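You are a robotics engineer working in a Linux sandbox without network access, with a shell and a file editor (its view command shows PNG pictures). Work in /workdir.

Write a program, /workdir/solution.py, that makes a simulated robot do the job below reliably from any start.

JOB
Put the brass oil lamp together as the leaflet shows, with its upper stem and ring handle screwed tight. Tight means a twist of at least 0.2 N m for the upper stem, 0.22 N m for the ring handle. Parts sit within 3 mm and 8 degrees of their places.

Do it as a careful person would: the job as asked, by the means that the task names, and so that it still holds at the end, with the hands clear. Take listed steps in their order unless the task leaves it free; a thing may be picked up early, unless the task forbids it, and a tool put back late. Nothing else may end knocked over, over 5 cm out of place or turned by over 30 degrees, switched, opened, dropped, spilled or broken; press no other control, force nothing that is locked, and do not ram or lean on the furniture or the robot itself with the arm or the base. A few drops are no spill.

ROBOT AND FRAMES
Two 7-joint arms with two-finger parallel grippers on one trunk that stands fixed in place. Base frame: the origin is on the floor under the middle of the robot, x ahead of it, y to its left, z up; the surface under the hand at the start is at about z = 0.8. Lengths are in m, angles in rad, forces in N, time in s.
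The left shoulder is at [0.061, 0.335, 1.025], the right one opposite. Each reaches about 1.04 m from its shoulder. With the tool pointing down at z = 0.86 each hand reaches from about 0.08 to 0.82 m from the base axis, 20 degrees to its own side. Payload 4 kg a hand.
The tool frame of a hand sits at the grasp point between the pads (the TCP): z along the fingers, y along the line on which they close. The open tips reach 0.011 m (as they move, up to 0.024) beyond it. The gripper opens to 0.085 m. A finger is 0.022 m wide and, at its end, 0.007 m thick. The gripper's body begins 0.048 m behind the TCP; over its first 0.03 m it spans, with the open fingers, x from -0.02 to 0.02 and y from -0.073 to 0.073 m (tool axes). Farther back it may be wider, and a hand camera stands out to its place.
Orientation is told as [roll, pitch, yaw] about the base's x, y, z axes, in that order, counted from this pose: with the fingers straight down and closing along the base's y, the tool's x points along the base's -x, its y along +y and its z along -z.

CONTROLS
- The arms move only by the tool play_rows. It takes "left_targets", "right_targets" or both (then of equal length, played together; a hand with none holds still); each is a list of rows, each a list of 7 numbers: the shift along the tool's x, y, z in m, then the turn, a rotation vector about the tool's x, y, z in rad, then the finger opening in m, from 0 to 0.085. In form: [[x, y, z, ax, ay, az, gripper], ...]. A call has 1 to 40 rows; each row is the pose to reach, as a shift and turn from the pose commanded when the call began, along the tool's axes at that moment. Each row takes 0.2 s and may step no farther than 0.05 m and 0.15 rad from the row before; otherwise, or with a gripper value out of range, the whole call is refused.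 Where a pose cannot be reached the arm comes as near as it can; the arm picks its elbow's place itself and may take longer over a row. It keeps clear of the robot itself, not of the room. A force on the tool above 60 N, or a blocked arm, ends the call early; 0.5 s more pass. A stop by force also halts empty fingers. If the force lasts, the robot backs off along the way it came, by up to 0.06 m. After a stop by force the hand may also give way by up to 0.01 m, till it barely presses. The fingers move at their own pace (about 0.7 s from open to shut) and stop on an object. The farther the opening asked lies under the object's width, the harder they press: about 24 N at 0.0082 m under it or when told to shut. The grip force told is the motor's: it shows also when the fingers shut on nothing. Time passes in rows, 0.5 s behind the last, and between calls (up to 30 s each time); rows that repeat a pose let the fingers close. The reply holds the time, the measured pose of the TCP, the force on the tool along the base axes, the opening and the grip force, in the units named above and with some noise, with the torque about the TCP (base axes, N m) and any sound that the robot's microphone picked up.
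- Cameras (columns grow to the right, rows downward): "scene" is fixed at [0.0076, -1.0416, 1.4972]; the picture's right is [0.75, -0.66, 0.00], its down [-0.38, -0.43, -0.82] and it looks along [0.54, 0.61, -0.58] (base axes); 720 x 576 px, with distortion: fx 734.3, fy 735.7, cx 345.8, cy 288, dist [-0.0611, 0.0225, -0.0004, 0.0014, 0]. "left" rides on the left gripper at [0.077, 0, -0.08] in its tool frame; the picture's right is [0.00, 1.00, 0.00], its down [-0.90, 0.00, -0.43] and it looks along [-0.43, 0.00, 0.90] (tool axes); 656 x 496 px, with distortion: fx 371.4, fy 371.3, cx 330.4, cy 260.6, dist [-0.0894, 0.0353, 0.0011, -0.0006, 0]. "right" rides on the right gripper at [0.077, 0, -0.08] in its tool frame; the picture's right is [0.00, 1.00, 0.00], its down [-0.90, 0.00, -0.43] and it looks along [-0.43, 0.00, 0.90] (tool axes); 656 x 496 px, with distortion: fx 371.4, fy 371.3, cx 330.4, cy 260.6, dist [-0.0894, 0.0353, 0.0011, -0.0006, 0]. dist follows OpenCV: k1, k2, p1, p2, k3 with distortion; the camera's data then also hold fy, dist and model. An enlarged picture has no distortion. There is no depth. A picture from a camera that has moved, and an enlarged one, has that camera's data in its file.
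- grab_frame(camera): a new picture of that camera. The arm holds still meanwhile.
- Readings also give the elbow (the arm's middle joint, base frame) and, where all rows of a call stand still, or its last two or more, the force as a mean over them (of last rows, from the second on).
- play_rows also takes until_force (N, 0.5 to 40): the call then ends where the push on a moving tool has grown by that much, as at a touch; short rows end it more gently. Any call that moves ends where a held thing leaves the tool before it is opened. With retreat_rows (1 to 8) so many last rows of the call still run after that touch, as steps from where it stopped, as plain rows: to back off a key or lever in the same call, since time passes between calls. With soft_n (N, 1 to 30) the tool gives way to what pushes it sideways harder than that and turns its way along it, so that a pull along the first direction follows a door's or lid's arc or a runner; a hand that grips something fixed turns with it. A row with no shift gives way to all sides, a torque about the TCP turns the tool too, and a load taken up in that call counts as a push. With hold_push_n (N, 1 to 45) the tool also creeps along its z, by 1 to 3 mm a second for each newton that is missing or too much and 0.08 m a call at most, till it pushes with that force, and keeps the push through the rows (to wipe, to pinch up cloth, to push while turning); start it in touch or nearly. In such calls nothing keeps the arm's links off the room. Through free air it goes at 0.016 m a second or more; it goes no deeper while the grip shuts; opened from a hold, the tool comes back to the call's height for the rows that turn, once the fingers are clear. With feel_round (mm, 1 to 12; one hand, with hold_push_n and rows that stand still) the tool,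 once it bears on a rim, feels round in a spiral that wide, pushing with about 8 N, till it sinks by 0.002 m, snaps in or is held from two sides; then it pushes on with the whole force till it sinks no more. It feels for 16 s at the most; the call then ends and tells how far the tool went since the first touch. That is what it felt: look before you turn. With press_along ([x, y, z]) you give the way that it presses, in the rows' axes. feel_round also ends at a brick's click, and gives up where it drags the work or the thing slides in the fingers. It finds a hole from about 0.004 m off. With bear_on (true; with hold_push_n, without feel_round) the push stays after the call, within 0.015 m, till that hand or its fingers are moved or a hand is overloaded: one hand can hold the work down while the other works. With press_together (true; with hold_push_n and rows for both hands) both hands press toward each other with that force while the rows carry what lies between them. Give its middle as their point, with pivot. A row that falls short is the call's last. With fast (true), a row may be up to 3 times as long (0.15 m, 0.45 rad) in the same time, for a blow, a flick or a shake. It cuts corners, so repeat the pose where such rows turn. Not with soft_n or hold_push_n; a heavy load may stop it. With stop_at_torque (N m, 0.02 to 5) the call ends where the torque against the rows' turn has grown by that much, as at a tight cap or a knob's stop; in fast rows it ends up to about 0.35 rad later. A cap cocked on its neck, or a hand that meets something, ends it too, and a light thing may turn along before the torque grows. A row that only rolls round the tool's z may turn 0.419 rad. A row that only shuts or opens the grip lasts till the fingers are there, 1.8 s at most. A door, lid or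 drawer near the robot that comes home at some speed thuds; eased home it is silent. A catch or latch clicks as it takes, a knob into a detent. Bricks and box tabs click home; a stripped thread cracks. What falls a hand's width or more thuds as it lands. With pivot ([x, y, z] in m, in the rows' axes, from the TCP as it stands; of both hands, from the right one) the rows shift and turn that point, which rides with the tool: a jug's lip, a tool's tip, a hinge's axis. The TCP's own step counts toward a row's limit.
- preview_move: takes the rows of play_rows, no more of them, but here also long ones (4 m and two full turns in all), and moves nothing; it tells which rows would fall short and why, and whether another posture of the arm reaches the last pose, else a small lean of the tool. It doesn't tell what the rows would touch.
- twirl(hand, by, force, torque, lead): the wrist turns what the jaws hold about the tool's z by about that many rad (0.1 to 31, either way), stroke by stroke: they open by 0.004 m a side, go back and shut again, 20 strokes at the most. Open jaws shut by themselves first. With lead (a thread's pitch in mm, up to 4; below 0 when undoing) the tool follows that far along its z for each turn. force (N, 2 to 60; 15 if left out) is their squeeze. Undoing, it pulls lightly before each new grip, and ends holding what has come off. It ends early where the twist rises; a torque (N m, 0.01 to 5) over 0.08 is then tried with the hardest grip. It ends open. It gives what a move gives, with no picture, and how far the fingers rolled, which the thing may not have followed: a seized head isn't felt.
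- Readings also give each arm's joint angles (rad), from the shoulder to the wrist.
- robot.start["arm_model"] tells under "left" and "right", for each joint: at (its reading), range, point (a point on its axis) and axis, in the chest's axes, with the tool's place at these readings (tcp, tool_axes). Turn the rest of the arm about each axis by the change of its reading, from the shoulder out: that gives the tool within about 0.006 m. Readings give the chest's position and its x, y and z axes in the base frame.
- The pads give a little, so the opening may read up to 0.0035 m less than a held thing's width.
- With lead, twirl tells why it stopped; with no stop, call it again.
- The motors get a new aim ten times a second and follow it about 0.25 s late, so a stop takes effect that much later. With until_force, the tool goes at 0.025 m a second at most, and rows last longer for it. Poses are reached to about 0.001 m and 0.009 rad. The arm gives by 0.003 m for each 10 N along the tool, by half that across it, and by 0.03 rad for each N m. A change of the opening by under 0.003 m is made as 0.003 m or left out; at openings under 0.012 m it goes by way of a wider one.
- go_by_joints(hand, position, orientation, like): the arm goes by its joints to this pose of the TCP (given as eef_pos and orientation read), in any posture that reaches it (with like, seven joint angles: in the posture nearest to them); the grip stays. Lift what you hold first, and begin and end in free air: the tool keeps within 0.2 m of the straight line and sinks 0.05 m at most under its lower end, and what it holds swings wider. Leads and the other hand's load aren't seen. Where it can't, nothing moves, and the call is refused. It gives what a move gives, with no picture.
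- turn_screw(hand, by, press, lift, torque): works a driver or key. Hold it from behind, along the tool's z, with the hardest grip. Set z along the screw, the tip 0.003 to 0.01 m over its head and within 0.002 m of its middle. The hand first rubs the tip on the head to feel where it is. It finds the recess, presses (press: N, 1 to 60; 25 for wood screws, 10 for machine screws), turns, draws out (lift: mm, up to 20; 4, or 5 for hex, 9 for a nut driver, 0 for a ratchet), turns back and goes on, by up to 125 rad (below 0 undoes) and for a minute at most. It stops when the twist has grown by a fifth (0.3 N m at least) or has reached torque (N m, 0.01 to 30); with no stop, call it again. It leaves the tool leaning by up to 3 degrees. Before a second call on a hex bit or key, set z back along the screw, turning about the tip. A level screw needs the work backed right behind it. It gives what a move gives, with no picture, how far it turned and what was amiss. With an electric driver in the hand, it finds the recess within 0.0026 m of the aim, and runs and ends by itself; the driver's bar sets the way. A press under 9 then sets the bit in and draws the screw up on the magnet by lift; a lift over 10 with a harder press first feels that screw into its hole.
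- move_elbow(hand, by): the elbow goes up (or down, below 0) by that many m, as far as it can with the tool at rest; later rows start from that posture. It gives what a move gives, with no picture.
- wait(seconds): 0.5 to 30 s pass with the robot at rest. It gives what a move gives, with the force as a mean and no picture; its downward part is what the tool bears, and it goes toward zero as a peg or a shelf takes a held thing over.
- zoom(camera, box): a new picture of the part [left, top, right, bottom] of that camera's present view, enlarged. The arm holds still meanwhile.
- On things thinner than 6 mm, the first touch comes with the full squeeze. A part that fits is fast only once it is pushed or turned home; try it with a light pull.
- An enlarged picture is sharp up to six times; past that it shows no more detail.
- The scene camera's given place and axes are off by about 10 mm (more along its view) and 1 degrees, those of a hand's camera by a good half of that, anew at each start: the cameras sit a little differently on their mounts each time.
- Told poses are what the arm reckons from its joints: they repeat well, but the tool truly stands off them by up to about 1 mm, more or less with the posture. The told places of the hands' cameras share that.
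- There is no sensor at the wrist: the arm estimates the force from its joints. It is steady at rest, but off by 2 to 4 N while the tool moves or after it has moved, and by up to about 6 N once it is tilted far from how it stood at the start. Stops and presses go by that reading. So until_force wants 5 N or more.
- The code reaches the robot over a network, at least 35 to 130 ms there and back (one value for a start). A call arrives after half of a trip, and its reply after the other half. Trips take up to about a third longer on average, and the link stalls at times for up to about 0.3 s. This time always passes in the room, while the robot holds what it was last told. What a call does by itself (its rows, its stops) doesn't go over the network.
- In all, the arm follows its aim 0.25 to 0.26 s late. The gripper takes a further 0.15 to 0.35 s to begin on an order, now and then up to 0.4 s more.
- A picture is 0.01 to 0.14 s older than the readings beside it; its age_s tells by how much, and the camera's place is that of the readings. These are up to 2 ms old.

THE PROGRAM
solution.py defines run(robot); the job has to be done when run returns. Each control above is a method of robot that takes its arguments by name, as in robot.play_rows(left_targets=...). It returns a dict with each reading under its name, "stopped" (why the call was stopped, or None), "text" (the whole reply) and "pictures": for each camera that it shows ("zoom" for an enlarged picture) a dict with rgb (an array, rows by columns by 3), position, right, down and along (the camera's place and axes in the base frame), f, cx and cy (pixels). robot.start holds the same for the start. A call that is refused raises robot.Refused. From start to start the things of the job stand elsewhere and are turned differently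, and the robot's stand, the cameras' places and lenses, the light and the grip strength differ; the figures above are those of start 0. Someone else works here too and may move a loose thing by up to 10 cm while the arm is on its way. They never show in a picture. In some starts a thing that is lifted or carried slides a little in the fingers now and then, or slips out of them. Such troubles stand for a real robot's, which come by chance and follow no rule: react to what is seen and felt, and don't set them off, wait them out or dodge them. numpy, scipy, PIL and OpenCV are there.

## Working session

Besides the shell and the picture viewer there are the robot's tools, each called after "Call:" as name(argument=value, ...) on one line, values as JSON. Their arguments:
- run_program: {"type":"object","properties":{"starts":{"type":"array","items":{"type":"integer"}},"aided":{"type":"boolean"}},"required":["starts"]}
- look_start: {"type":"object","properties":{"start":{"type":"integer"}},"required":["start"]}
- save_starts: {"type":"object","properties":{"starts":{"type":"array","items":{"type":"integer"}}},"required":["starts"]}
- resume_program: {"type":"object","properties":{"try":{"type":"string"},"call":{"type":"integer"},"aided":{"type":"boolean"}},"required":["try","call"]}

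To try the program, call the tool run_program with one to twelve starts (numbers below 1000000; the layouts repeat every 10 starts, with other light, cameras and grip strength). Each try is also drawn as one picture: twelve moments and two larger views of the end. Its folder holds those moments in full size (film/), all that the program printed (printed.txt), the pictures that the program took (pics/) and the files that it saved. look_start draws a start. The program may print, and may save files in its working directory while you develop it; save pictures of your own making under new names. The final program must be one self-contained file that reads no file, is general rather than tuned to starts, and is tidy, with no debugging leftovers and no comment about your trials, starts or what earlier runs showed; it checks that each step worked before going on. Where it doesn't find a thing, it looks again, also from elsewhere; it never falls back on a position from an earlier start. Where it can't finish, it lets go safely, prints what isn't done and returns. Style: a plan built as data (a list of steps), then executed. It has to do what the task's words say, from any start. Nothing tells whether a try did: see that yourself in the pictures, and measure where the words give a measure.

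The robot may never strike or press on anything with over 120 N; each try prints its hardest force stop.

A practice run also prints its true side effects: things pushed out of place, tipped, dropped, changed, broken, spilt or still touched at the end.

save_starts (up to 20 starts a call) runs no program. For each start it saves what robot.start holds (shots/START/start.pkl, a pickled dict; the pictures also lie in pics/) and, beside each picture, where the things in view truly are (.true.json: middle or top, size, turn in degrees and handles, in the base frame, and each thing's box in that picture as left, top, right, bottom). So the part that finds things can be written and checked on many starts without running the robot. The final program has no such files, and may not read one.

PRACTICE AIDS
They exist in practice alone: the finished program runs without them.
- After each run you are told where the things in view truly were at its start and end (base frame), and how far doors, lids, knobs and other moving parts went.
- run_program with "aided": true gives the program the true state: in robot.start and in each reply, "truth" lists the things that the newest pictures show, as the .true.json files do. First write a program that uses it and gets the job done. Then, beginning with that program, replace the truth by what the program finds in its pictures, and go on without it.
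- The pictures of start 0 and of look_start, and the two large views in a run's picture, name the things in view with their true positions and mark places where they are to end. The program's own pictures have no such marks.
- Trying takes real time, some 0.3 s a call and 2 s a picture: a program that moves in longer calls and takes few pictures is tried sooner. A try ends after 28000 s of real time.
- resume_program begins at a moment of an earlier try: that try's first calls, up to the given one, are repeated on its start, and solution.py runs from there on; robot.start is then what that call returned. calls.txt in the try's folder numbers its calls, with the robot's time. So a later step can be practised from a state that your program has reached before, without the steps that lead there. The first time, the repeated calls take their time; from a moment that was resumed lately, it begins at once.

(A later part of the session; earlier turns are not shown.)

```bash
cd /workdir && ls runs | tail -5 && grep -n "def glide" src/n_handle.py && grep -n "def on_pad" src/k_grasp.py && grep -n "def trimmed" src/h_bench.py && ./build.sh dev && wc -l solution.py && python3 -c "import solution" && cp -r src tmp/src_backup_050 && df -h /workdir | tail -1
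```

```text
049_start75
049_start76
049_start77
049_start78
049_start79
208:def glide(bench, arm, goal):
8:def on_pad(x, z):
49:    def trimmed(self, point, trim):
2834 solution.py
2834 solution.py
/dev/vda        252G  7.6G   74G  10% /
```

Call:
run_program(starts=[80,81,82,83,84,85,86,87,88,89])

```text
start 80: the program ran to its end; ended at 1600 s after 892 calls; force stops 0; side effects: none; picture: runs/050_start80/film.png
truly, at the start (base frame, m): lamp foot middle [0.65, -0.06, 0.886], turned -90.0 degrees; baluster middle [0.509, 0.169, 0.833], turned -5.0 degrees; drip pan middle [0.675, 0.24, 0.822], turned -90.0 degrees; brass bead middle [0.478, 0.046, 0.814], turned -65.0 degrees; oil font middle [0.66, 0.11, 0.834], turned -45.0 degrees; wick holder middle [0.52, 0.27, 0.822], turned -90.0 degrees; wick holder middle [0.52, 0.22, 0.822], turned -90.0 degrees; wick holder middle [0.57, 0.27, 0.822], turned -90.0 degrees; wick holder middle [0.57, 0.22, 0.822], turned -90.0 degrees; font lid middle [0.535, -0.095, 0.81], turned -62.0 degrees; shade bar middle [0.53, -0.261, 0.822], turned 30.0 degrees; fluted collar middle [0.646, -0.362, 0.82], turned 92.0 degrees; lamp shade middle [0.7, -0.22, 0.85], turned 0.0 degrees; lamp shade middle [0.7, -0.295, 0.85], turned 0.0 degrees; upper stem middle [0.708, -0.39, 0.826], turned 56.0 degrees; ring handle middle [0.565, -0.351, 0.822], turned -12.0 degrees
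truly, at the end (base frame, m): lamp foot middle [0.561, -0.089, 0.886], turned -78.0 degrees; baluster middle [0.561, -0.089, 0.847], turned -12.0 degrees; drip pan middle [0.562, -0.089, 0.874], turned 147.0 degrees; brass bead middle [0.562, -0.089, 0.891], turned 17.0 degrees; oil font middle [0.562, -0.089, 0.92], turned -32.0 degrees; wick holder middle [0.611, -0.12, 0.946], turned -70.0 degrees; wick holder middle [0.593, -0.04, 0.946], turned 161.0 degrees; wick holder middle [0.531, -0.139, 0.946], turned -167.0 degrees; wick holder middle [0.512, -0.059, 0.946], turned -115.0 degrees; font lid middle [0.562, -0.09, 0.95], turned -37.0 degrees; shade bar middle [0.562, -0.089, 1.008], turned -33.0 degrees; fluted collar middle [0.562, -0.089, 1.02], turned 144.0 degrees; lamp shade middle [0.61, -0.12, 1.039], turned -33.0 degrees; lamp shade middle [0.513, -0.057, 1.039], turned -33.0 degrees; upper stem middle [0.561, -0.089, 0.998], turned -106.0 degrees; ring handle middle [0.561, -0.089, 1.053], turned 168.0 degrees
Setback (mount the fluted collar): the fluted collar slipped out of the fingers
Setback (screw the ring handle): the shade bar is not where it was
The lamp is together.

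start 81: the program ran to its end; ended at 1782 s after 945 calls; force stops 0; side effects: none; picture: runs/050_start81/film.png
truly, at the start (base frame, m): lamp foot middle [0.7, -0.01, 0.886], turned -90.0 degrees; baluster middle [0.585, 0.2, 0.833], turned -90.0 degrees; drip pan middle [0.68, 0.355, 0.821], turned -96.0 degrees; brass bead middle [0.562, 0.123, 0.823], turned -165.0 degrees; oil font middle [0.71, 0.16, 0.834], turned -45.0 degrees; wick holder middle [0.57, 0.32, 0.822], turned -90.0 degrees; wick holder middle [0.57, 0.27, 0.822], turned -90.0 degrees; wick holder middle [0.556, 0.382, 0.808], turned 177.0 degrees; wick holder middle [0.62, 0.27, 0.822], turned -90.0 degrees; font lid middle [0.605, -0.135, 0.824], turned 150.0 degrees; shade bar middle [0.666, -0.207, 0.822], turned -93.0 degrees; fluted collar middle [0.659, -0.338, 0.82], turned -157.0 degrees; lamp shade middle [0.752, -0.181, 0.85], turned -3.0 degrees; lamp shade middle [0.748, -0.256, 0.85], turned -3.0 degrees; upper stem middle [0.567, -0.24, 0.826], turned 90.0 degrees; ring handle middle [0.711, -0.265, 0.822], turned -39.0 degrees
truly, at the end (base frame, m): lamp foot middle [0.59, -0.033, 0.886], turned -38.0 degrees; baluster middle [0.589, -0.033, 0.847], turned -113.0 degrees; drip pan middle [0.59, -0.033, 0.874], turned 170.0 degrees; brass bead middle [0.589, -0.033, 0.891], turned -125.0 degrees; oil font middle [0.59, -0.033, 0.92], turned -91.0 degrees; wick holder middle [0.648, -0.033, 0.946], turned -91.0 degrees; wick holder middle [0.59, 0.026, 0.946], turned -87.0 degrees; wick holder middle [0.532, -0.032, 0.946], turned 59.0 degrees; wick holder middle [0.589, -0.09, 0.946], turned 165.0 degrees; font lid middle [0.589, -0.033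, 0.95], turned 148.0 degrees; shade bar middle [0.589, -0.033, 1.008], turned 180.0 degrees; fluted collar middle [0.59, -0.033, 1.02], turned -20.0 degrees; lamp shade middle [0.647, -0.033, 1.039], turned -1.0 degrees; lamp shade middle [0.531, -0.033, 1.039], turned -1.0 degrees; upper stem middle [0.59, -0.033, 0.998], turned -98.0 degrees; ring handle middle [0.59, -0.033, 1.053], turned 54.0 degrees
Setback (mount the oil font): the oil font slipped out of the fingers
Setback (mount the wick holder): the wick holder slipped out of the fingers
Setback (mount the shade bar): the shade bar slipped out of the fingers
The lamp is together.

start 82: the program ran to its end; ended at 1793 s after 922 calls; force stops 0; side effects: none; picture: runs/050_start82/film.png
truly, at the start (base frame, m): lamp foot middle [0.712, -0.027, 0.886], turned -88.0 degrees; baluster middle [0.546, 0.218, 0.833], turned -37.0 degrees; drip pan middle [0.724, 0.28, 0.822], turned -91.0 degrees; brass bead middle [0.541, 0.101, 0.823], turned -112.0 degrees; oil font middle [0.708, 0.15, 0.834], turned -46.0 degrees; wick holder middle [0.547, 0.374, 0.808], turned -177.0 degrees; wick holder middle [0.569, 0.261, 0.822], turned -91.0 degrees; wick holder middle [0.619, 0.311, 0.822], turned -91.0 degrees; wick holder middle [0.619, 0.261, 0.822], turned -91.0 degrees; font lid middle [0.643, -0.223, 0.824], turned 75.0 degrees; shade bar middle [0.605, -0.043, 0.808], turned 65.0 degrees; fluted collar middle [0.705, -0.304, 0.82], turned -6.0 degrees; lamp shade middle [0.75, -0.17, 0.85], turned 0.0 degrees; lamp shade middle [0.75, -0.245, 0.85], turned 0.0 degrees; upper stem middle [0.836, -0.203, 0.812], turned -169.0 degrees; ring handle middle [0.692, -0.16, 0.822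], turned -4.0 degrees
truly, at the end (base frame, m): lamp foot middle [0.593, -0.04, 0.886], turned -57.0 degrees; baluster middle [0.593, -0.04, 0.847], turned -38.0 degrees; drip pan middle [0.593, -0.04, 0.874], turned 113.0 degrees; brass bead middle [0.593, -0.04, 0.891], turned -164.0 degrees; oil font middle [0.592, -0.041, 0.92], turned -45.0 degrees; wick holder middle [0.633, 0.0, 0.946], turned -46.0 degrees; wick holder middle [0.552, 0.0, 0.946], turned -133.0 degrees; wick holder middle [0.633, -0.081, 0.946], turned -91.0 degrees; wick holder middle [0.551, -0.082, 0.946], turned -130.0 degrees; font lid middle [0.592, -0.04, 0.95], turned 82.0 degrees; shade bar middle [0.593, -0.041, 1.008], turned 137.0 degrees; fluted collar middle [0.593, -0.041, 1.02], turned 13.0 degrees; lamp shade middle [0.882, 0.009, 0.802], turned -155.0 degrees; lamp shade middle [0.55, -0.001, 1.039], turned -43.0 degrees; upper stem middle [0.593, -0.04, 0.998], turned -21.0 degrees; ring handle middle [0.593, -0.04, 1.053], turned 121.0 degrees
truly, parts that move: tomato mill crank turns from 0 (shut) to 360 (open) degrees: 0 at the start, 0 to 0 on the way, 0 at the end
Setback (screw the ring handle): the fingers have lost the part that they turn
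Setback (mount the lamp shade): not in its seat: lamp shade
Setback (mount the lamp shade): the lamp shade is not where it was
Setback (mount the lamp shade): there is no way to bring the lamp shade to its place
Setback (mount the lamp shade): there is no way to bring the lamp shade to its place
Setback (mount the lamp shade): there is no way to bring the lamp shade to its place
Setback (mount the lamp shade): there is no way to bring the lamp shade to its place
Setback (mount the lamp shade): there is no way to bring the lamp shade to its place
Gave up: there is no way to bring the lamp shade to its place. Not done: mount the lamp shade; finish.

start 83: the program ran to its end; ended at 1318 s after 723 calls; force stops 0; side effects: none; picture: runs/050_start83/film.png
truly, at the start (base frame, m): lamp foot middle [0.674, -0.021, 0.886], turned -91.0 degrees; baluster middle [0.516, 0.234, 0.833], turned -18.0 degrees; drip pan middle [0.669, 0.339, 0.822], turned 178.0 degrees; brass bead middle [0.535, 0.135, 0.823], turned -90.0 degrees; oil font middle [0.666, 0.174, 0.834], turned 91.0 degrees; wick holder middle [0.52, 0.32, 0.822], turned -90.0 degrees; wick holder middle [0.539, 0.081, 0.818], turned -64.0 degrees; wick holder middle [0.55, 0.359, 0.818], turned 25.0 degrees; wick holder middle [0.482, 0.176, 0.818], turned 76.0 degrees; font lid middle [0.525, -0.146, 0.824], turned -67.0 degrees; shade bar middle [0.615, -0.2, 0.822], turned -90.0 degrees; fluted collar middle [0.621, -0.394, 0.806], turned 36.0 degrees; lamp shade middle [0.7, -0.17, 0.85], turned 0.0 degrees; lamp shade middle [0.7, -0.245, 0.85], turned 0.0 degrees; upper stem middle [0.736, -0.348, 0.828], turned -33.0 degrees; ring handle middle [0.559, -0.344, 0.821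], turned 13.0 degrees
truly, at the end (base frame, m): lamp foot middle [0.562, -0.041, 0.886], turned -62.0 degrees; baluster middle [0.562, -0.041, 0.847], turned -23.0 degrees; drip pan middle [0.561, -0.041, 0.874], turned 113.0 degrees; brass bead middle [0.561, -0.041, 0.891], turned -71.0 degrees; oil font middle [0.561, -0.041, 0.92], turned 60.0 degrees; wick holder middle [0.511, -0.012, 0.946], turned -109.0 degrees; wick holder middle [0.532, -0.091, 0.946], turned -58.0 degrees; wick holder middle [0.59, 0.009, 0.946], turned -127.0 degrees; wick holder middle [0.611, -0.07, 0.946], turned -166.0 degrees; font lid middle [0.562, -0.041, 0.95], turned -158.0 degrees; shade bar middle [0.561, -0.04, 1.008], turned -30.0 degrees; fluted collar middle [0.562, -0.041, 1.02], turned -34.0 degrees; lamp shade middle [0.612, -0.069, 1.039], turned -30.0 degrees; lamp shade middle [0.511, -0.012, 1.039], turned -30.0 degrees; upper stem middle [0.562, -0.041, 0.998], turned -139.0 degrees; ring handle middle [0.562, -0.041, 1.053], turned 171.0 degrees
The lamp is together.

start 84: the program ran to its end; ended at 1643 s after 902 calls; force stops 0; side effects: none; picture: runs/050_start84/film.png
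truly, at the start (base frame, m): lamp foot middle [0.699, -0.064, 0.886], turned -92.0 degrees; baluster middle [0.544, 0.227, 0.833], turned -55.0 degrees; drip pan middle [0.725, 0.24, 0.822], turned -90.0 degrees; brass bead middle [0.554, 0.136, 0.823], turned -3.0 degrees; oil font middle [0.71, 0.11, 0.834], turned -45.0 degrees; wick holder middle [0.57, 0.27, 0.822], turned -90.0 degrees; wick holder middle [0.564, 0.31, 0.818], turned -158.0 degrees; wick holder middle [0.62, 0.27, 0.822], turned -90.0 degrees; wick holder middle [0.62, 0.22, 0.822], turned -90.0 degrees; font lid middle [0.585, -0.205, 0.824], turned -90.0 degrees; shade bar middle [0.659, -0.288, 0.822], turned -178.0 degrees; fluted collar middle [0.578, -0.378, 0.82], turned -52.0 degrees; lamp shade middle [0.75, -0.22, 0.85], turned 0.0 degrees; lamp shade middle [0.75, -0.295, 0.85], turned 0.0 degrees; upper stem middle [0.785, -0.186, 0.826], turned -169.0 degrees; ring handle middle [0.639, -0.388, 0.822], turned -136.0 degrees
truly, at the end (base frame, m): lamp foot middle [0.609, -0.088, 0.886], turned -51.0 degrees; baluster middle [0.609, -0.088, 0.847], turned 158.0 degrees; drip pan middle [0.609, -0.088, 0.874], turned 162.0 degrees; brass bead middle [0.61, -0.088, 0.891], turned 3.0 degrees; oil font middle [0.609, -0.088, 0.92], turned -29.0 degrees; wick holder middle [0.66, -0.116, 0.946], turned -74.0 degrees; wick holder middle [0.637, -0.037, 0.946], turned -149.0 degrees; wick holder middle [0.582, -0.139, 0.946], turned -127.0 degrees; wick holder middle [0.559, -0.06, 0.946], turned -119.0 degrees; font lid middle [0.609, -0.088, 0.95], turned 157.0 degrees; shade bar middle [0.609, -0.088, 1.008], turned -29.0 degrees; fluted collar middle [0.609, -0.087, 1.02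], turned -50.0 degrees; lamp shade middle [0.659, -0.116, 1.039], turned -29.0 degrees; lamp shade middle [0.558, -0.059, 1.039], turned -29.0 degrees; upper stem middle [0.609, -0.088, 0.998], turned -137.0 degrees; ring handle middle [0.609, -0.088, 1.053], turned 173.0 degrees
Setback (stand the lamp foot): the right arm fell short
Setback (stand the lamp foot): not in its seat: lamp foot
Setback (mount the font lid): the font lid is not where it was
Setback (mount the shade bar): the shade bar slipped out of the fingers
The lamp is together.

start 85: the program ran to its end; ended at 1417 s after 798 calls; force stops 0; side effects: none; picture: runs/050_start85/film.png
truly, at the start (base frame, m): lamp foot middle [0.645, 0.08, 0.886], turned -89.0 degrees; baluster middle [0.497, 0.307, 0.833], turned -112.0 degrees; drip pan middle [0.675, 0.39, 0.822], turned -90.0 degrees; brass bead middle [0.493, 0.247, 0.823], turned 118.0 degrees; oil font middle [0.66, 0.26, 0.834], turned -45.0 degrees; wick holder middle [0.52, 0.42, 0.822], turned -90.0 degrees; wick holder middle [0.52, 0.37, 0.822], turned -90.0 degrees; wick holder middle [0.503, 0.46, 0.818], turned -167.0 degrees; wick holder middle [0.57, 0.37, 0.822], turned -90.0 degrees; font lid middle [0.652, -0.049, 0.824], turned -100.0 degrees; shade bar middle [0.6, -0.169, 0.822], turned 81.0 degrees; fluted collar middle [0.562, -0.04, 0.82], turned -2.0 degrees; lamp shade middle [0.7, -0.07, 0.85], turned 0.0 degrees; lamp shade middle [0.7, -0.145, 0.85], turned 0.0 degrees; upper stem middle [0.501, -0.211, 0.826], turned -66.0 degrees; ring handle middle [0.545, -0.21, 0.842], turned -90.0 degrees
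truly, at the end (base frame, m): lamp foot middle [0.56, 0.095, 0.886], turned -105.0 degrees; baluster middle [0.559, 0.096, 0.847], turned 21.0 degrees; drip pan middle [0.56, 0.096, 0.874], turned 176.0 degrees; brass bead middle [0.56, 0.095, 0.891], turned 146.0 degrees; oil font middle [0.559, 0.095, 0.92], turned -108.0 degrees; wick holder middle [0.541, 0.04, 0.946], turned -110.0 degrees; wick holder middle [0.504, 0.113, 0.946], turned -129.0 degrees; wick holder middle [0.577, 0.15, 0.946], turned -122.0 degrees; wick holder middle [0.614, 0.078, 0.946], turned -80.0 degrees; font lid middle [0.56, 0.095, 0.95], turned -100.0 degrees; shade bar middle [0.559, 0.096, 1.008], turned 163.0 degrees; fluted collar middle [0.559, 0.095, 1.02], turned -18.0 degrees; lamp shade middle [0.614, 0.079, 1.039], turned -18.0 degrees; lamp shade middle [0.504, 0.113, 1.039], turned -17.0 degrees; upper stem middle [0.56, 0.095, 0.998], turned 175.0 degrees; ring handle middle [0.559, 0.095, 1.053], turned -97.0 degrees
Setback (mount the baluster): the baluster slipped out of the fingers
The lamp is together.

start 86: the program ran to its end; ended at 1933 s after 1037 calls; force stops 0; side effects: none; picture: runs/050_start86/film.png
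truly, at the start (base frame, m): lamp foot middle [0.7, 0.04, 0.886], turned -90.0 degrees; baluster middle [0.585, 0.25, 0.833], turned -90.0 degrees; drip pan middle [0.725, 0.34, 0.822], turned -90.0 degrees; brass bead middle [0.558, 0.171, 0.823], turned -17.0 degrees; oil font middle [0.71, 0.21, 0.834], turned -45.0 degrees; wick holder middle [0.566, 0.43, 0.808], turned -1.0 degrees; wick holder middle [0.531, 0.264, 0.818], turned 39.0 degrees; wick holder middle [0.532, 0.325, 0.818], turned -82.0 degrees; wick holder middle [0.62, 0.32, 0.822], turned -90.0 degrees; font lid middle [0.585, -0.041, 0.818], turned 131.0 degrees; shade bar middle [0.703, -0.145, 0.822], turned 102.0 degrees; fluted collar middle [0.615, -0.123, 0.82], turned -20.0 degrees; lamp shade middle [0.75, -0.12, 0.85], turned 0.0 degrees; lamp shade middle [0.75, -0.195, 0.85], turned 0.0 degrees; upper stem middle [0.774, -0.291, 0.826], turned 78.0 degrees; ring handle middle [0.694, -0.277, 0.822], turned -94.0 degrees
truly, at the end (base frame, m): lamp foot middle [0.606, 0.07, 0.886], turned -105.0 degrees; baluster middle [0.606, 0.07, 0.847], turned -97.0 degrees; drip pan middle [0.606, 0.071, 0.874], turned -111.0 degrees; brass bead middle [0.607, 0.07, 0.891], turned 19.0 degrees; oil font middle [0.606, 0.07, 0.92], turned -107.0 degrees; wick holder middle [0.623, 0.125, 0.946], turned -124.0 degrees; wick holder middle [0.661, 0.053, 0.946], turned 6.0 degrees; wick holder middle [0.589, 0.015, 0.946], turned -144.0 degrees; wick holder middle [0.551, 0.087, 0.946], turned -106.0 degrees; font lid middle [0.606, 0.07, 0.95], turned 141.0 degrees; shade bar middle [0.605, 0.07, 1.008], turned 162.0 degrees; fluted collar middle [0.606, 0.07, 1.02], turned -111.0 degrees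; lamp shade middle [0.661, 0.052, 1.039], turned -18.0 degrees; lamp shade middle [0.55, 0.088, 1.039], turned -18.0 degrees; upper stem middle [0.606, 0.07, 0.998], turned -119.0 degrees; ring handle middle [0.606, 0.07, 1.053], turned 127.0 degrees
Setback (mount the upper stem): the upper stem slipped out of the fingers
Setback (mount the fluted collar): the fluted collar slipped out of the fingers
Setback (mount the ring handle): the ring handle slipped out of the fingers
Setback (mount the ring handle): the ring handle slipped out of the fingers
Setback (mount the lamp shade): the lamp shade has slid in the fingers
The lamp is together.

start 87: the program ran to its end; ended at 3156 s after 1409 calls; force stops 0; side effects: velon wick0 on the floor; picture: runs/050_start87/film.png
truly, at the start (base frame, m): lamp foot middle [0.65, -0.017, 0.886], turned -88.0 degrees; baluster middle [0.566, 0.268, 0.833], turned -139.0 degrees; drip pan middle [0.728, 0.341, 0.822], turned -26.0 degrees; brass bead middle [0.542, 0.172, 0.823], turned -68.0 degrees; oil font middle [0.71, 0.16, 0.834], turned -45.0 degrees; wick holder middle [0.57, 0.32, 0.822], turned -90.0 degrees; wick holder middle [0.532, 0.355, 0.818], turned 102.0 degrees; wick holder middle [0.62, 0.32, 0.822], turned -90.0 degrees; wick holder middle [0.58, 0.082, 0.818], turned -76.0 degrees; font lid middle [0.688, -0.202, 0.824], turned -107.0 degrees; shade bar middle [0.678, -0.295, 0.822], turned -172.0 degrees; fluted collar middle [0.724, -0.123, 0.82], turned 168.0 degrees; lamp shade middle [0.757, -0.168, 0.85], turned 0.0 degrees; lamp shade middle [0.757, -0.243, 0.85], turned 0.0 degrees; upper stem middle [0.786, -0.378, 0.812], turned -79.0 degrees; ring handle middle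 [0.603, -0.367, 0.817], turned 57.0 degrees
truly, at the end (base frame, m): lamp foot middle [0.594, -0.039, 0.886], turned -76.0 degrees; baluster middle [0.594, -0.039, 0.847], turned 63.0 degrees; drip pan middle [0.594, -0.039, 0.874], turned -128.0 degrees; brass bead middle [0.594, -0.038, 0.891], turned -59.0 degrees; oil font middle [0.594, -0.038, 0.92], turned -45.0 degrees; wick holder middle [0.325, -0.147, 0.008], turned 110.0 degrees; wick holder middle [0.552, -0.079, 0.946], turned 24.0 degrees; wick holder middle [0.553, 0.003, 0.946], turned -55.0 degrees; wick holder middle [0.634, -0.08, 0.946], turned 104.0 degrees; font lid middle [0.594, -0.038, 0.95], turned -95.0 degrees; shade bar middle [0.678, -0.295, 0.822], turned -172.0 degrees; fluted collar middle [0.724, -0.123, 0.82], turned 168.0 degrees; lamp shade middle [0.757, -0.168, 0.85], turned 0.0 degrees; lamp shade middle [0.757, -0.243, 0.85], turned 0.0 degrees; upper stem middle [0.594, -0.039, 0.998], turned -136.0 degrees; ring handle middle [0.603, -0.367, 0.817], turned 57.0 degrees
truly, parts that move: monday lid of the morning pill box turns from 0 (shut) to 110 (open) degrees: -0 at the start, -0 to -0 on the way, -0 at the end; tomato mill crank turns from 0 (shut) to 360 (open) degrees: 0 at the start, 0 to 0 on the way, 0 at the end
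Setback (screw the upper stem): not in its seat: wick holder, wick holder, wick holder
Setback (mount the wick holder): the wick holder is not to be seen
Setback (mount the wick holder): the wick holder is not to be seen
Setback (mount the wick holder): the wick holder is not to be seen
Setback (mount the wick holder): the wick holder is not to be seen
Setback (mount the wick holder): the wick holder is not to be seen
Setback (mount the wick holder): the wick holder is not to be seen
Setback (mount the wick holder): the wick holder is not to be seen
Gave up: the wick holder is not to be seen. Not done: mount the wick holder; screw the upper stem; mount the shade bar; mount the fluted collar; mount the ring handle; screw the ring handle; mount the lamp shade; mount the lamp shade; finish.

start 88: the program ran to its end; ended at 1367 s after 770 calls; force stops 0; side effects: none; picture: runs/050_start88/film.png
truly, at the start (base frame, m): lamp foot middle [0.69, 0.073, 0.886], turned -91.0 degrees; baluster middle [0.584, 0.309, 0.833], turned 70.0 degrees; drip pan middle [0.717, 0.381, 0.822], turned -94.0 degrees; brass bead middle [0.532, 0.236, 0.823], turned -162.0 degrees; oil font middle [0.698, 0.228, 0.834], turned -3.0 degrees; wick holder middle [0.565, 0.421, 0.822], turned -94.0 degrees; wick holder middle [0.561, 0.371, 0.822], turned -94.0 degrees; wick holder middle [0.615, 0.418, 0.822], turned -94.0 degrees; wick holder middle [0.611, 0.368, 0.822], turned -94.0 degrees; font lid middle [0.609, -0.136, 0.824], turned 97.0 degrees; shade bar middle [0.58, -0.029, 0.822], turned 84.0 degrees; fluted collar middle [0.604, -0.269, 0.811], turned 127.0 degrees; lamp shade middle [0.75, -0.07, 0.85], turned 0.0 degrees; lamp shade middle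 [0.75, -0.145, 0.85], turned 0.0 degrees; upper stem middle [0.784, -0.226, 0.828], turned -33.0 degrees; ring handle middle [0.665, -0.228, 0.822], turned -77.0 degrees
truly, at the end (base frame, m): lamp foot middle [0.61, 0.119, 0.886], turned -98.0 degrees; baluster middle [0.61, 0.119, 0.847], turned 38.0 degrees; drip pan middle [0.61, 0.119, 0.874], turned -158.0 degrees; brass bead middle [0.61, 0.119, 0.891], turned -103.0 degrees; oil font middle [0.61, 0.119, 0.92], turned 14.0 degrees; wick holder middle [0.554, 0.105, 0.946], turned -87.0 degrees; wick holder middle [0.666, 0.132, 0.946], turned -115.0 degrees; wick holder middle [0.624, 0.062, 0.946], turned -139.0 degrees; wick holder middle [0.596, 0.175, 0.946], turned -94.0 degrees; font lid middle [0.609, 0.119, 0.95], turned 103.0 degrees; shade bar middle [0.611, 0.119, 1.008], turned 104.0 degrees; fluted collar middle [0.61, 0.12, 1.02], turned -124.0 degrees; lamp shade middle [0.597, 0.175, 1.039], turned 104.0 degrees; lamp shade middle [0.624, 0.063, 1.039], turned -76.0 degrees; upper stem middle [0.61, 0.119, 0.998], turned -123.0 degrees; ring handle middle [0.61, 0.119, 1.053], turned 72.0 degrees
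Setback (mount the baluster): the baluster is not where it was
The lamp is together.

start 89: the program ran to its end; ended at 1363 s after 747 calls; force stops 0; side effects: none; picture: runs/050_start89/film.png
truly, at the start (base frame, m): lamp foot middle [0.686, 0.033, 0.886], turned -84.0 degrees; baluster middle [0.509, 0.254, 0.833], turned 113.0 degrees; drip pan middle [0.675, 0.34, 0.822], turned -90.0 degrees; brass bead middle [0.524, 0.19, 0.823], turned 115.0 degrees; oil font middle [0.66, 0.21, 0.834], turned -45.0 degrees; wick holder middle [0.482, 0.348, 0.818], turned -110.0 degrees; wick holder middle [0.52, 0.32, 0.822], turned -90.0 degrees; wick holder middle [0.57, 0.37, 0.822], turned -90.0 degrees; wick holder middle [0.57, 0.32, 0.822], turned -90.0 degrees; font lid middle [0.53, -0.075, 0.824], turned 36.0 degrees; shade bar middle [0.655, -0.146, 0.822], turned -94.0 degrees; fluted collar middle [0.588, -0.322, 0.81], turned 85.0 degrees; lamp shade middle [0.7, -0.12, 0.85], turned 0.0 degrees; lamp shade middle [0.7, -0.195, 0.85], turned 0.0 degrees; upper stem middle [0.776, -0.191, 0.812], turned -7.0 degrees; ring handle middle [0.646, -0.248, 0.822], turned 175.0 degrees
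truly, at the end (base frame, m): lamp foot middle [0.561, 0.069, 0.886], turned -90.0 degrees; baluster middle [0.56, 0.07, 0.847], turned 96.0 degrees; drip pan middle [0.56, 0.07, 0.874], turned -126.0 degrees; brass bead middle [0.56, 0.069, 0.891], turned 174.0 degrees; oil font middle [0.561, 0.07, 0.92], turned -16.0 degrees; wick holder middle [0.576, 0.125, 0.946], turned -160.0 degrees; wick holder middle [0.545, 0.014, 0.946], turned -128.0 degrees; wick holder middle [0.616, 0.054, 0.946], turned -48.0 degrees; wick holder middle [0.505, 0.085, 0.946], turned -122.0 degrees; font lid middle [0.56, 0.069, 0.95], turned 37.0 degrees; shade bar middle [0.56, 0.069, 1.008], turned -17.0 degrees; fluted collar middle [0.56, 0.069, 1.02], turned -80.0 degrees; lamp shade middle [0.616, 0.053, 1.039], turned -17.0 degrees; lamp shade middle [0.507, 0.086, 1.039], turned -17.0 degrees; upper stem middle [0.561, 0.069, 0.998], turned -15.0 degrees; ring handle middle [0.561, 0.069, 1.053], turned 153.0 degrees
The lamp is together.
```

```bash
cd /workdir; for s in 80 81 84 85 86; do echo "== $s"; grep -n "SETBACK" runs/050_start$s/log.txt | cut -c1-140; done; cat raw.sh lg.sh
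```

```text
== 80
819:# 588 cpu113 SETBACK mount the fluted collar the fluted collar slipped out of the fingers
1037:# 750 cpu136 SETBACK screw the ring handle the shade bar is not where it was
== 81
333:# 255 cpu54 SETBACK mount the oil font the oil font slipped out of the fingers
491:# 372 cpu82 SETBACK mount the wick holder the wick holder slipped out of the fingers
905:# 660 cpu118 SETBACK mount the shade bar the shade bar slipped out of the fingers
== 84
189:# 156 cpu32 SETBACK stand the lamp foot the right arm fell short
212:# 171 cpu32 SETBACK stand the lamp foot not in its seat: lamp foot
610:# 440 cpu88 SETBACK mount the font lid the font lid is not where it was
896:# 648 cpu104 SETBACK mount the shade bar the shade bar slipped out of the fingers
== 85
229:# 188 cpu35 SETBACK mount the baluster the baluster slipped out of the fingers
== 86
549:# 397 cpu97 SETBACK mount the upper stem the upper stem slipped out of the fingers
828:# 603 cpu116 SETBACK mount the fluted collar the fluted collar slipped out of the fingers
988:# 725 cpu134 SETBACK mount the ring handle the ring handle slipped out of the fingers
1062:# 789 cpu140 SETBACK mount the ring handle the ring handle slipped out of the fingers
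1370:# 1016 cpu159 SETBACK mount the lamp shade the lamp shade has slid in the fingers
#!/bin/bash
# raw.sh RUN [first last]: the calls of a run, short
awk -v a=${2:-0} -v b=${3:-99999} '{n=($1=="#")?$2:(($1+0>0)?$1:n)} n>=a && n<=b' /workdir/runs/$1/log.txt | grep -v "zoom\|rated" | sed 's/play_rows //; s/  */ /g; s/stopped in row \([0-9]*\).*/STOP\1/; s/ cpu[0-9]*//; s/{.stop_at_torque.: /{/; s/-0\. /0. /g; s/\[ *0. 0. 0. 0. 0. 0. /[g/' | cut -c1-${W:-150}
#!/bin/bash
# lg.sh RUN [pattern to drop]: the notes of a run
grep -E '^#|TEXT|^R' /workdir/runs/$1/log.txt | grep -v "rated\|check wick\|brassiness${2:+\|$2}" | sed 's/ cpu[0-9]*//; s/  */ /g' | cut -c1-${W:-190}
```

```bash
cd /workdir && export W=170; ./raw.sh 050_start80 578 588; echo; ./raw.sh 050_start81 245 255; echo; ./raw.sh 050_start81 364 372; echo; ./raw.sh 050_start81 652 660; echo; ./raw.sh 050_start84 640 648; echo;  ./raw.sh 050_start85 180 188
```

```text
578 t980 r n1 [g47.] -> [ 551.5 -84.1 1075.4] F [ 1.3 -0.6 0.8] M [ 0.08 0.38 -0.12] gap 46.7/0 
579 t981 r n3 [ -0.09 0.01 -60. 0.01 0.08 0.02 47. ] -> [ 541.9 -79.2 1134.5] F [ 0.9 -0.6 0.8] M [-0.19 0.31 -0.32] gap 47.3/0 
580 t987 go_by_joints r {'position': [0.646, -0.363, 0.926]} -> [ 645.7 -362.9 925.9] F [0.8 0. 2.2] M [-0.08 0.36 -0.12] gap 46.7/0 
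581 t988 r n2 [-2.12 0.32 39.53 -0.1 0.06 -0.01 47. ] -> [ 647.1 -361.6 886.1] F [ 1.8 -1. 1.7] M [-0.07 0.3 -0.21] gap 47.3/0 
582 t989 r n1 [-1.91 0.49 -0.17 -0.1 0.06 -0.01 47. ] -> [ 646.5 -364. 885.7] F [ 1.3 -0.9 0.7] M [ 0.04 0.21 -0.19] gap 47.3/0 
# 583 pick fluted collar right [0.78] [197.] [-0.93 -0.4 0.05] -0.11
584 t990 r n1 [-0.62 -1.11 -0.51 -0.11 0.06 0.1 47. ] -> [ 644.8 -363.4 886.4] F [ 1.2 -0.1 1. ] M [-0.12 0.16 -0.29] gap 47.3/0 
585 t992 r n10 [-0.02 0.24 45.25 0.4 -0.05 0.15 47. ] {'until_force': 12} -> [ 647.6 -361.2 841.3] F [ 0.2 -2.5 1.5] M [0.23 0.1 0.03] gap 46.7/0 
586 t994 r n1 [g0.] -> [ 647.7 -361.3 841.7] F [ 0.2 -2.4 1.6] M [0.23 0.1 0.01] gap 28.1/32 
# 586 gripped 28.10 29.00 31.5
587 t995 r n5 [ 2.97 -0.07 -34.45 0. 0. 0. 0. ] -> [ 648.2 -360.4 876.8] F [1. 0.3 0.7] M [-0.11 0.02 -0.08] gap 28.1/33 
588 t997 r n15 [ 133.77 -262.11 -312.66 -1.62 0.09 17.41 0. ] -> [ 649.6 -277.4 970.8] F [ 0.9 -0.4 1. ] M [ 0.08 0.11 -0.2 ] gap 0.0/26 STOP5
# 588 SETBACK mount the fluted collar the fluted collar slipped out of the fingers
# 588 CHECKPOINT trouble

# 246 slid [-0.44 -0.49 0. ]
# 246 check lamp foot [0.58 0.93] [34. 82.] [ 0.02 -0.05 0.37] [ 0. 0. -0.]
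# 246 check brass bead [0.83 0.79] [114. 87.] [-0.43 0.65 -0.63] [0.45 0.38 0.02]
# 246 CHECKPOINT s3
# 246 plan oil font 4 1 left 0.37 w55 | tilt 25 az -90 camz 0.42 open 73 c 0.14 | tilt 25 az -60 camz 0.42 open 73 c 0.06
247 t405 l n1 [g73.4] -> [581.8 -0.9 948.7] F [-3.4 0.1 -2. ] M [-0.32 -0.65 0.32] gap 73.9/0 
248 t408 l n9 [-157.78 -172.54 -34.65 -7.37 -10.67 13.08 73.4 ] -> [710.1 186.9 884.1] F [-2. -2.6 1.8] M [ 0.37 -0.43 0.08] gap 73.9/0 
249 t408 l n1 [ 0.47 0.08 -0.09 -0.09 0.06 0.07 73.4 ] -> [710.4 186.4 884. ] F [-1.5 -2.8 1.7] M [ 0.41 -0.4 0.09] gap 73.9/0 
# 250 pick oil font left [0.73] [948.] [-0.48 -0.48 0.2 ] 0.03
251 t409 l n1 [ 0.58 0.87 -0.38 -0.07 0.18 0.05 73.4 ] -> [709.1 185.1 884.9] F [-2.5 0.1 0.1] M [-0.17 -0.51 0.2 ] gap 73.9/0 
252 t412 l n9 [-1.2 -0.5 44.89 0.1 -0.28 -0.32 73.4 ] {'until_force': 12} -> [709.4 167.2 843.8] F [-0.9 -1.2 0.5] M [ 0.07 -0.16 0.33] gap 73.9/0 
253 t413 l n1 [g0.] -> [709.5 167.3 844.2] F [-2. 0. 0.5] M [-0.19 -0.38 0.36] gap 56.8/23 
# 253 gripped 56.80 55.40 23.0
254 t415 l n5 [ 14.59 0.06 -31.15 0. 0. 0. 0. ] -> [709.7 167.7 879.3] F [-0.3 -1. -2.6] M [ 0.09 -0.11 0.01] gap 56.8/23 
255 t417 go_by_joints l {'position': [0.586, -0.026, 1.057]} -> [691.7 114.8 927.4] F [-1.5 -0.6 0.4] M [ 0.13 -0.26 0.08] gap 31.6/2 stopped (left hand): the held thing 
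 TEXT stopped (left hand): the held thing left the tool; the commanded pose is now the measured one
# 255 SETBACK mount the oil font the oil font slipped out of the fingers
# 255 CHECKPOINT trouble

# 364 slid [-0.44 0.07 0. ]
# 364 check oil font [0.56 0.72] [109. 499.] [0. -0.03 0.29] [ 0. 0. -0.29]
# 364 check wick holder [0.74 0.63] [72. 74.] [ 0.14 0.45 -0.32] [-0.06 0.76 0.46]
# 364 CHECKPOINT s5
# 364 plan wick holder 24 1 left 2.18 w16 | tilt 15 az -40 camz 0.26 open 34 c 0.17 | tilt 15 az -31 camz 0.26 open 34 c 0.82
365 t646 l n3 [ 0.04 0.04 -60. 0.04 -0.04 -0.05 33.8 ] -> [ 561.9 -42. 1066.5] F [-2.4 0.2 -1.4] M [-0.11 -0.47 0.23] gap 33.6/0 
366 t650 l n15 [-370.84 -180.61 -1.41 7.26 -13.89 -18.68 33.8 ] -> [557.1 329.8 887.7] F [-0.3 -1. -1.3] M [ 0.14 -0.29 0.13] gap 33.6/0 
367 t651 l n1 [ 1.16 -0.68 -0.34 0.22 0.1 -0.02 33.8 ] -> [559.6 329.4 888.2] F [-1.8 -0.3 -2.6] M [-0.14 -0.37 0.09] gap 33.6/0 
# 368 pick wick holder left [0.76] [88.] [ 0.26 -0.76 0.01] -0.00
369 t652 l n1 [-0.38 1.04 -0.24 0.1 0.22 -0.02 33.8 ] -> [557.4 329.4 887.7] F [-1.8 0.5 -2.5] M [-0.17 -0.49 0.15] gap 33.6/0 
370 t654 l n9 [ 1.04 -0.18 44.72 -0.27 -0.41 -0.13 33.8 ] {'until_force': 12} -> [568.2 321. 845.6] F [-1.4 0.6 0.7] M [-0.25 -0.19 0.04] gap 33.6/0 
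371 t656 l n1 [g0.] -> [568. 321.2 845.6] F [-1.6 0.6 0.4] M [-0.27 -0.21 0.05] gap 15.7/23 
# 371 gripped 15.70 15.80 22.8
372 t657 l n5 [ 8.74 0.13 -33.13 0. 0. 0. 0. ] -> [567.5 321.1 873.8] F [-1. -0.5 -2.9] M [-0.1 -0.31 0.11] gap 0.0/19 STOP5
# 372 SETBACK mount the wick holder the wick holder slipped out of the fingers
# 372 CHECKPOINT trouble

652 t1179 go_by_joints r {'position': [0.575, -0.245, 1.2]} -> [ 574.8 -244.7 1199.6] F [ 0.6 0. -0.4] M [-0.18 0.18 -0.23] gap 38.1/0 
653 t1182 r n12 [-116.87 87.88 295.42 0.05 0.06 -0.02 38. ] -> [ 664.8 -229.6 883.6] F [ 0.9 -0.5 -0.3] M [-0.16 0.18 0.08] gap 38.1/0 
654 t1183 r n1 [-0.56 -0.68 0.72 0.05 -0.11 -0.02 38. ] -> [ 663.5 -229.7 882.7] F [ 0. -0.3 -0.4] M [-0.14 0.04 0.08] gap 38.1/0 
# 655 pick shade bar right [0.84] [574.] [-0.25 0.38 0. ] 0.01
656 t1184 r n1 [ 0.3 0.36 0.13 -0.09 -0.05 0.02 38. ] -> [ 664.4 -229. 882.6] F [-0.8 -0.6 0.2] M [-0.2 -0.07 0. ] gap 38.1/0 
657 t1186 r n9 [-0.37 -0.44 44.73 -0.09 -0.05 0.02 38. ] {'until_force': 12} -> [ 664.4 -210.2 841.7] F [ 0. -0.2 -1. ] M [-0.19 0.07 0.1 ] gap 38.1/0 
658 t1188 r n1 [g0.] -> [ 664.9 -211. 841.6] F [0.5 0.6 0.2] M [-0.39 0.2 0.02] gap 20.7/22 
# 658 gripped 20.70 20.00 22.4
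659 t1189 r n5 [ 14.97 0.1 -32.06 0. 0. 0. 0. ] -> [ 664.8 -210.7 877.4] F [ 0.6 -0.7 -2.5] M [-0.04 0.24 -0.19] gap 20.7/23 
660 t1191 r n11 [ 239.99 -79.81 -169.93 3.06 -0.03 -6.18 0. ] -> [ 655. -141.4 984.3] F [ 1.2 -0.6 -0.3] M [-0.21 0.12 0.12] gap 0.0/19 STOP5
# 660 SETBACK mount the shade bar the shade bar slipped out of the fingers
# 660 CHECKPOINT trouble

640 t1125 r n8 [-158.69 6.31 -162.83 0. 0.11 0.03 38. ] -> [ 462.7 -152.2 1199.5] F [ 0.6 -1.3 2.5] M [ 0.01 0.33 -0.02] gap 37.6/0 
641 t1128 go_by_joints r {'position': [0.595, -0.211, 1.034]} -> [ 595.2 -211.1 1033.5] F [ 0.2 -0.4 2.5] M [-0.09 0.35 0.04] gap 37.6/0 
642 t1129 r n6 [ 5.57 80.68 152.51 -0.73 10.15 8.06 38. ] -> [ 642.6 -288.3 887.3] F [ 0.6 -0.6 2.1] M [-0.01 0.51 0.04] gap 37.6/0 
643 t1130 r n1 [-1.58 -0.42 -0.19 -0.03 -0.28 0.18 38. ] -> [ 640.7 -288.9 887. ] F [ 1.1 -0.9 2.1] M [0.01 0.45 0.1 ] gap 37.6/0 
# 644 pick shade bar right [0.83] [515.] [-0.15 -0.37 -0.25] 0.00
645 t1131 r n1 [ 0.08 -0.58 0.38 0.09 -0.28 0.18 38. ] -> [ 640.2 -287.4 886.2] F [ 1.4 -1.4 1.8] M [0. 0.4 0.19] gap 37.6/0 
646 t1133 r n9 [ 0.84 0.97 44.78 -0.06 0.06 -0.36 38. ] {'until_force': 12} -> [ 656.9 -287.9 844.9] F [-0.1 -1.1 2.4] M [-0.04 0.32 0.05] gap 37.6/0 
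647 t1135 r n1 [g0.] -> [ 657. -288. 844.9] F [-0.1 -1.2 2.3] M [-0.03 0.32 0.05] gap 20.8/22 
# 647 gripped 20.80 20.00 22.3
648 t1136 r n5 [ 11.89 -0.1 -32.68 0. 0. 0. 0. ] -> [ 657.3 -287.6 879.3] F [ 0.3 -0.8 2.7] M [0. 0.39 0.22] gap 0.0/19 STOP5
# 648 SETBACK mount the shade bar the shade bar slipped out of the fingers
# 648 CHECKPOINT trouble

180 t271 l n1 [g50.5] -> [551.5 126.4 946.3] F [-0.3 -5.1 -2.2] M [ 0.39 -0.17 0. ] gap 50.4/0 
181 t274 go_by_joints l {'position': [0.507, 0.352, 0.913]} -> [506.4 352.9 912.9] F [ 2.6 -6.4 -2.1] M [ 0.41 0.14 -0.43] gap 50.4/0 
182 t275 l n2 [-30.53 -0.49 26.13 0.14 0. 0.11 50.5 ] -> [507.3 351.4 872.4] F [ 1.2 -4.3 -1.6] M [ 0. 0.26 -0.22] gap 50.4/0 
183 t276 l n1 [-0.06 0.87 -0.99 0.25 -0.06 0.11 50.5 ] -> [506.1 352.6 873.9] F [ 1.7 -3.8 -2.4] M [-0.05 0.28 -0.33] gap 50.4/0 
# 184 pick baluster left [0.79] [209.] [-0.16 -0.27 0.02] 0.00
185 t277 l n1 [-0.41 -0.45 0.89 -0.19 0. -0.48 50.5 ] -> [506.1 352.4 872.7] F [ 1.5 -4. -1.7] M [ 0.05 0.17 -0.26] gap 50.4/0 
186 t279 l n9 [ 0.39 -0.29 44.97 -0.16 0. 0.4 50.5 ] {'until_force': 12} -> [499.6 318.1 843.7] F [ 1. -3.6 -2.5] M [-0.19 0.26 -0.11] gap 50.4/0 
187 t281 l n1 [g0.] -> [499.6 318.2 843.9] F [ 0.8 -3.6 -2.2] M [-0.19 0.24 -0.1 ] gap 32.8/32 
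# 187 gripped 32.80 32.50 32.4
188 t283 l n5 [ 26.82 0.05 -22.77 0. 0. 0. 0. ] -> [499.4 318.7 879.4] F [ 2.8 -4.2 -2.9] M [-0.01 0.28 -0.69] gap 0.0/26 STOP5
# 188 SETBACK mount the baluster the baluster slipped out of the fingers
# 188 CHECKPOINT trouble
```

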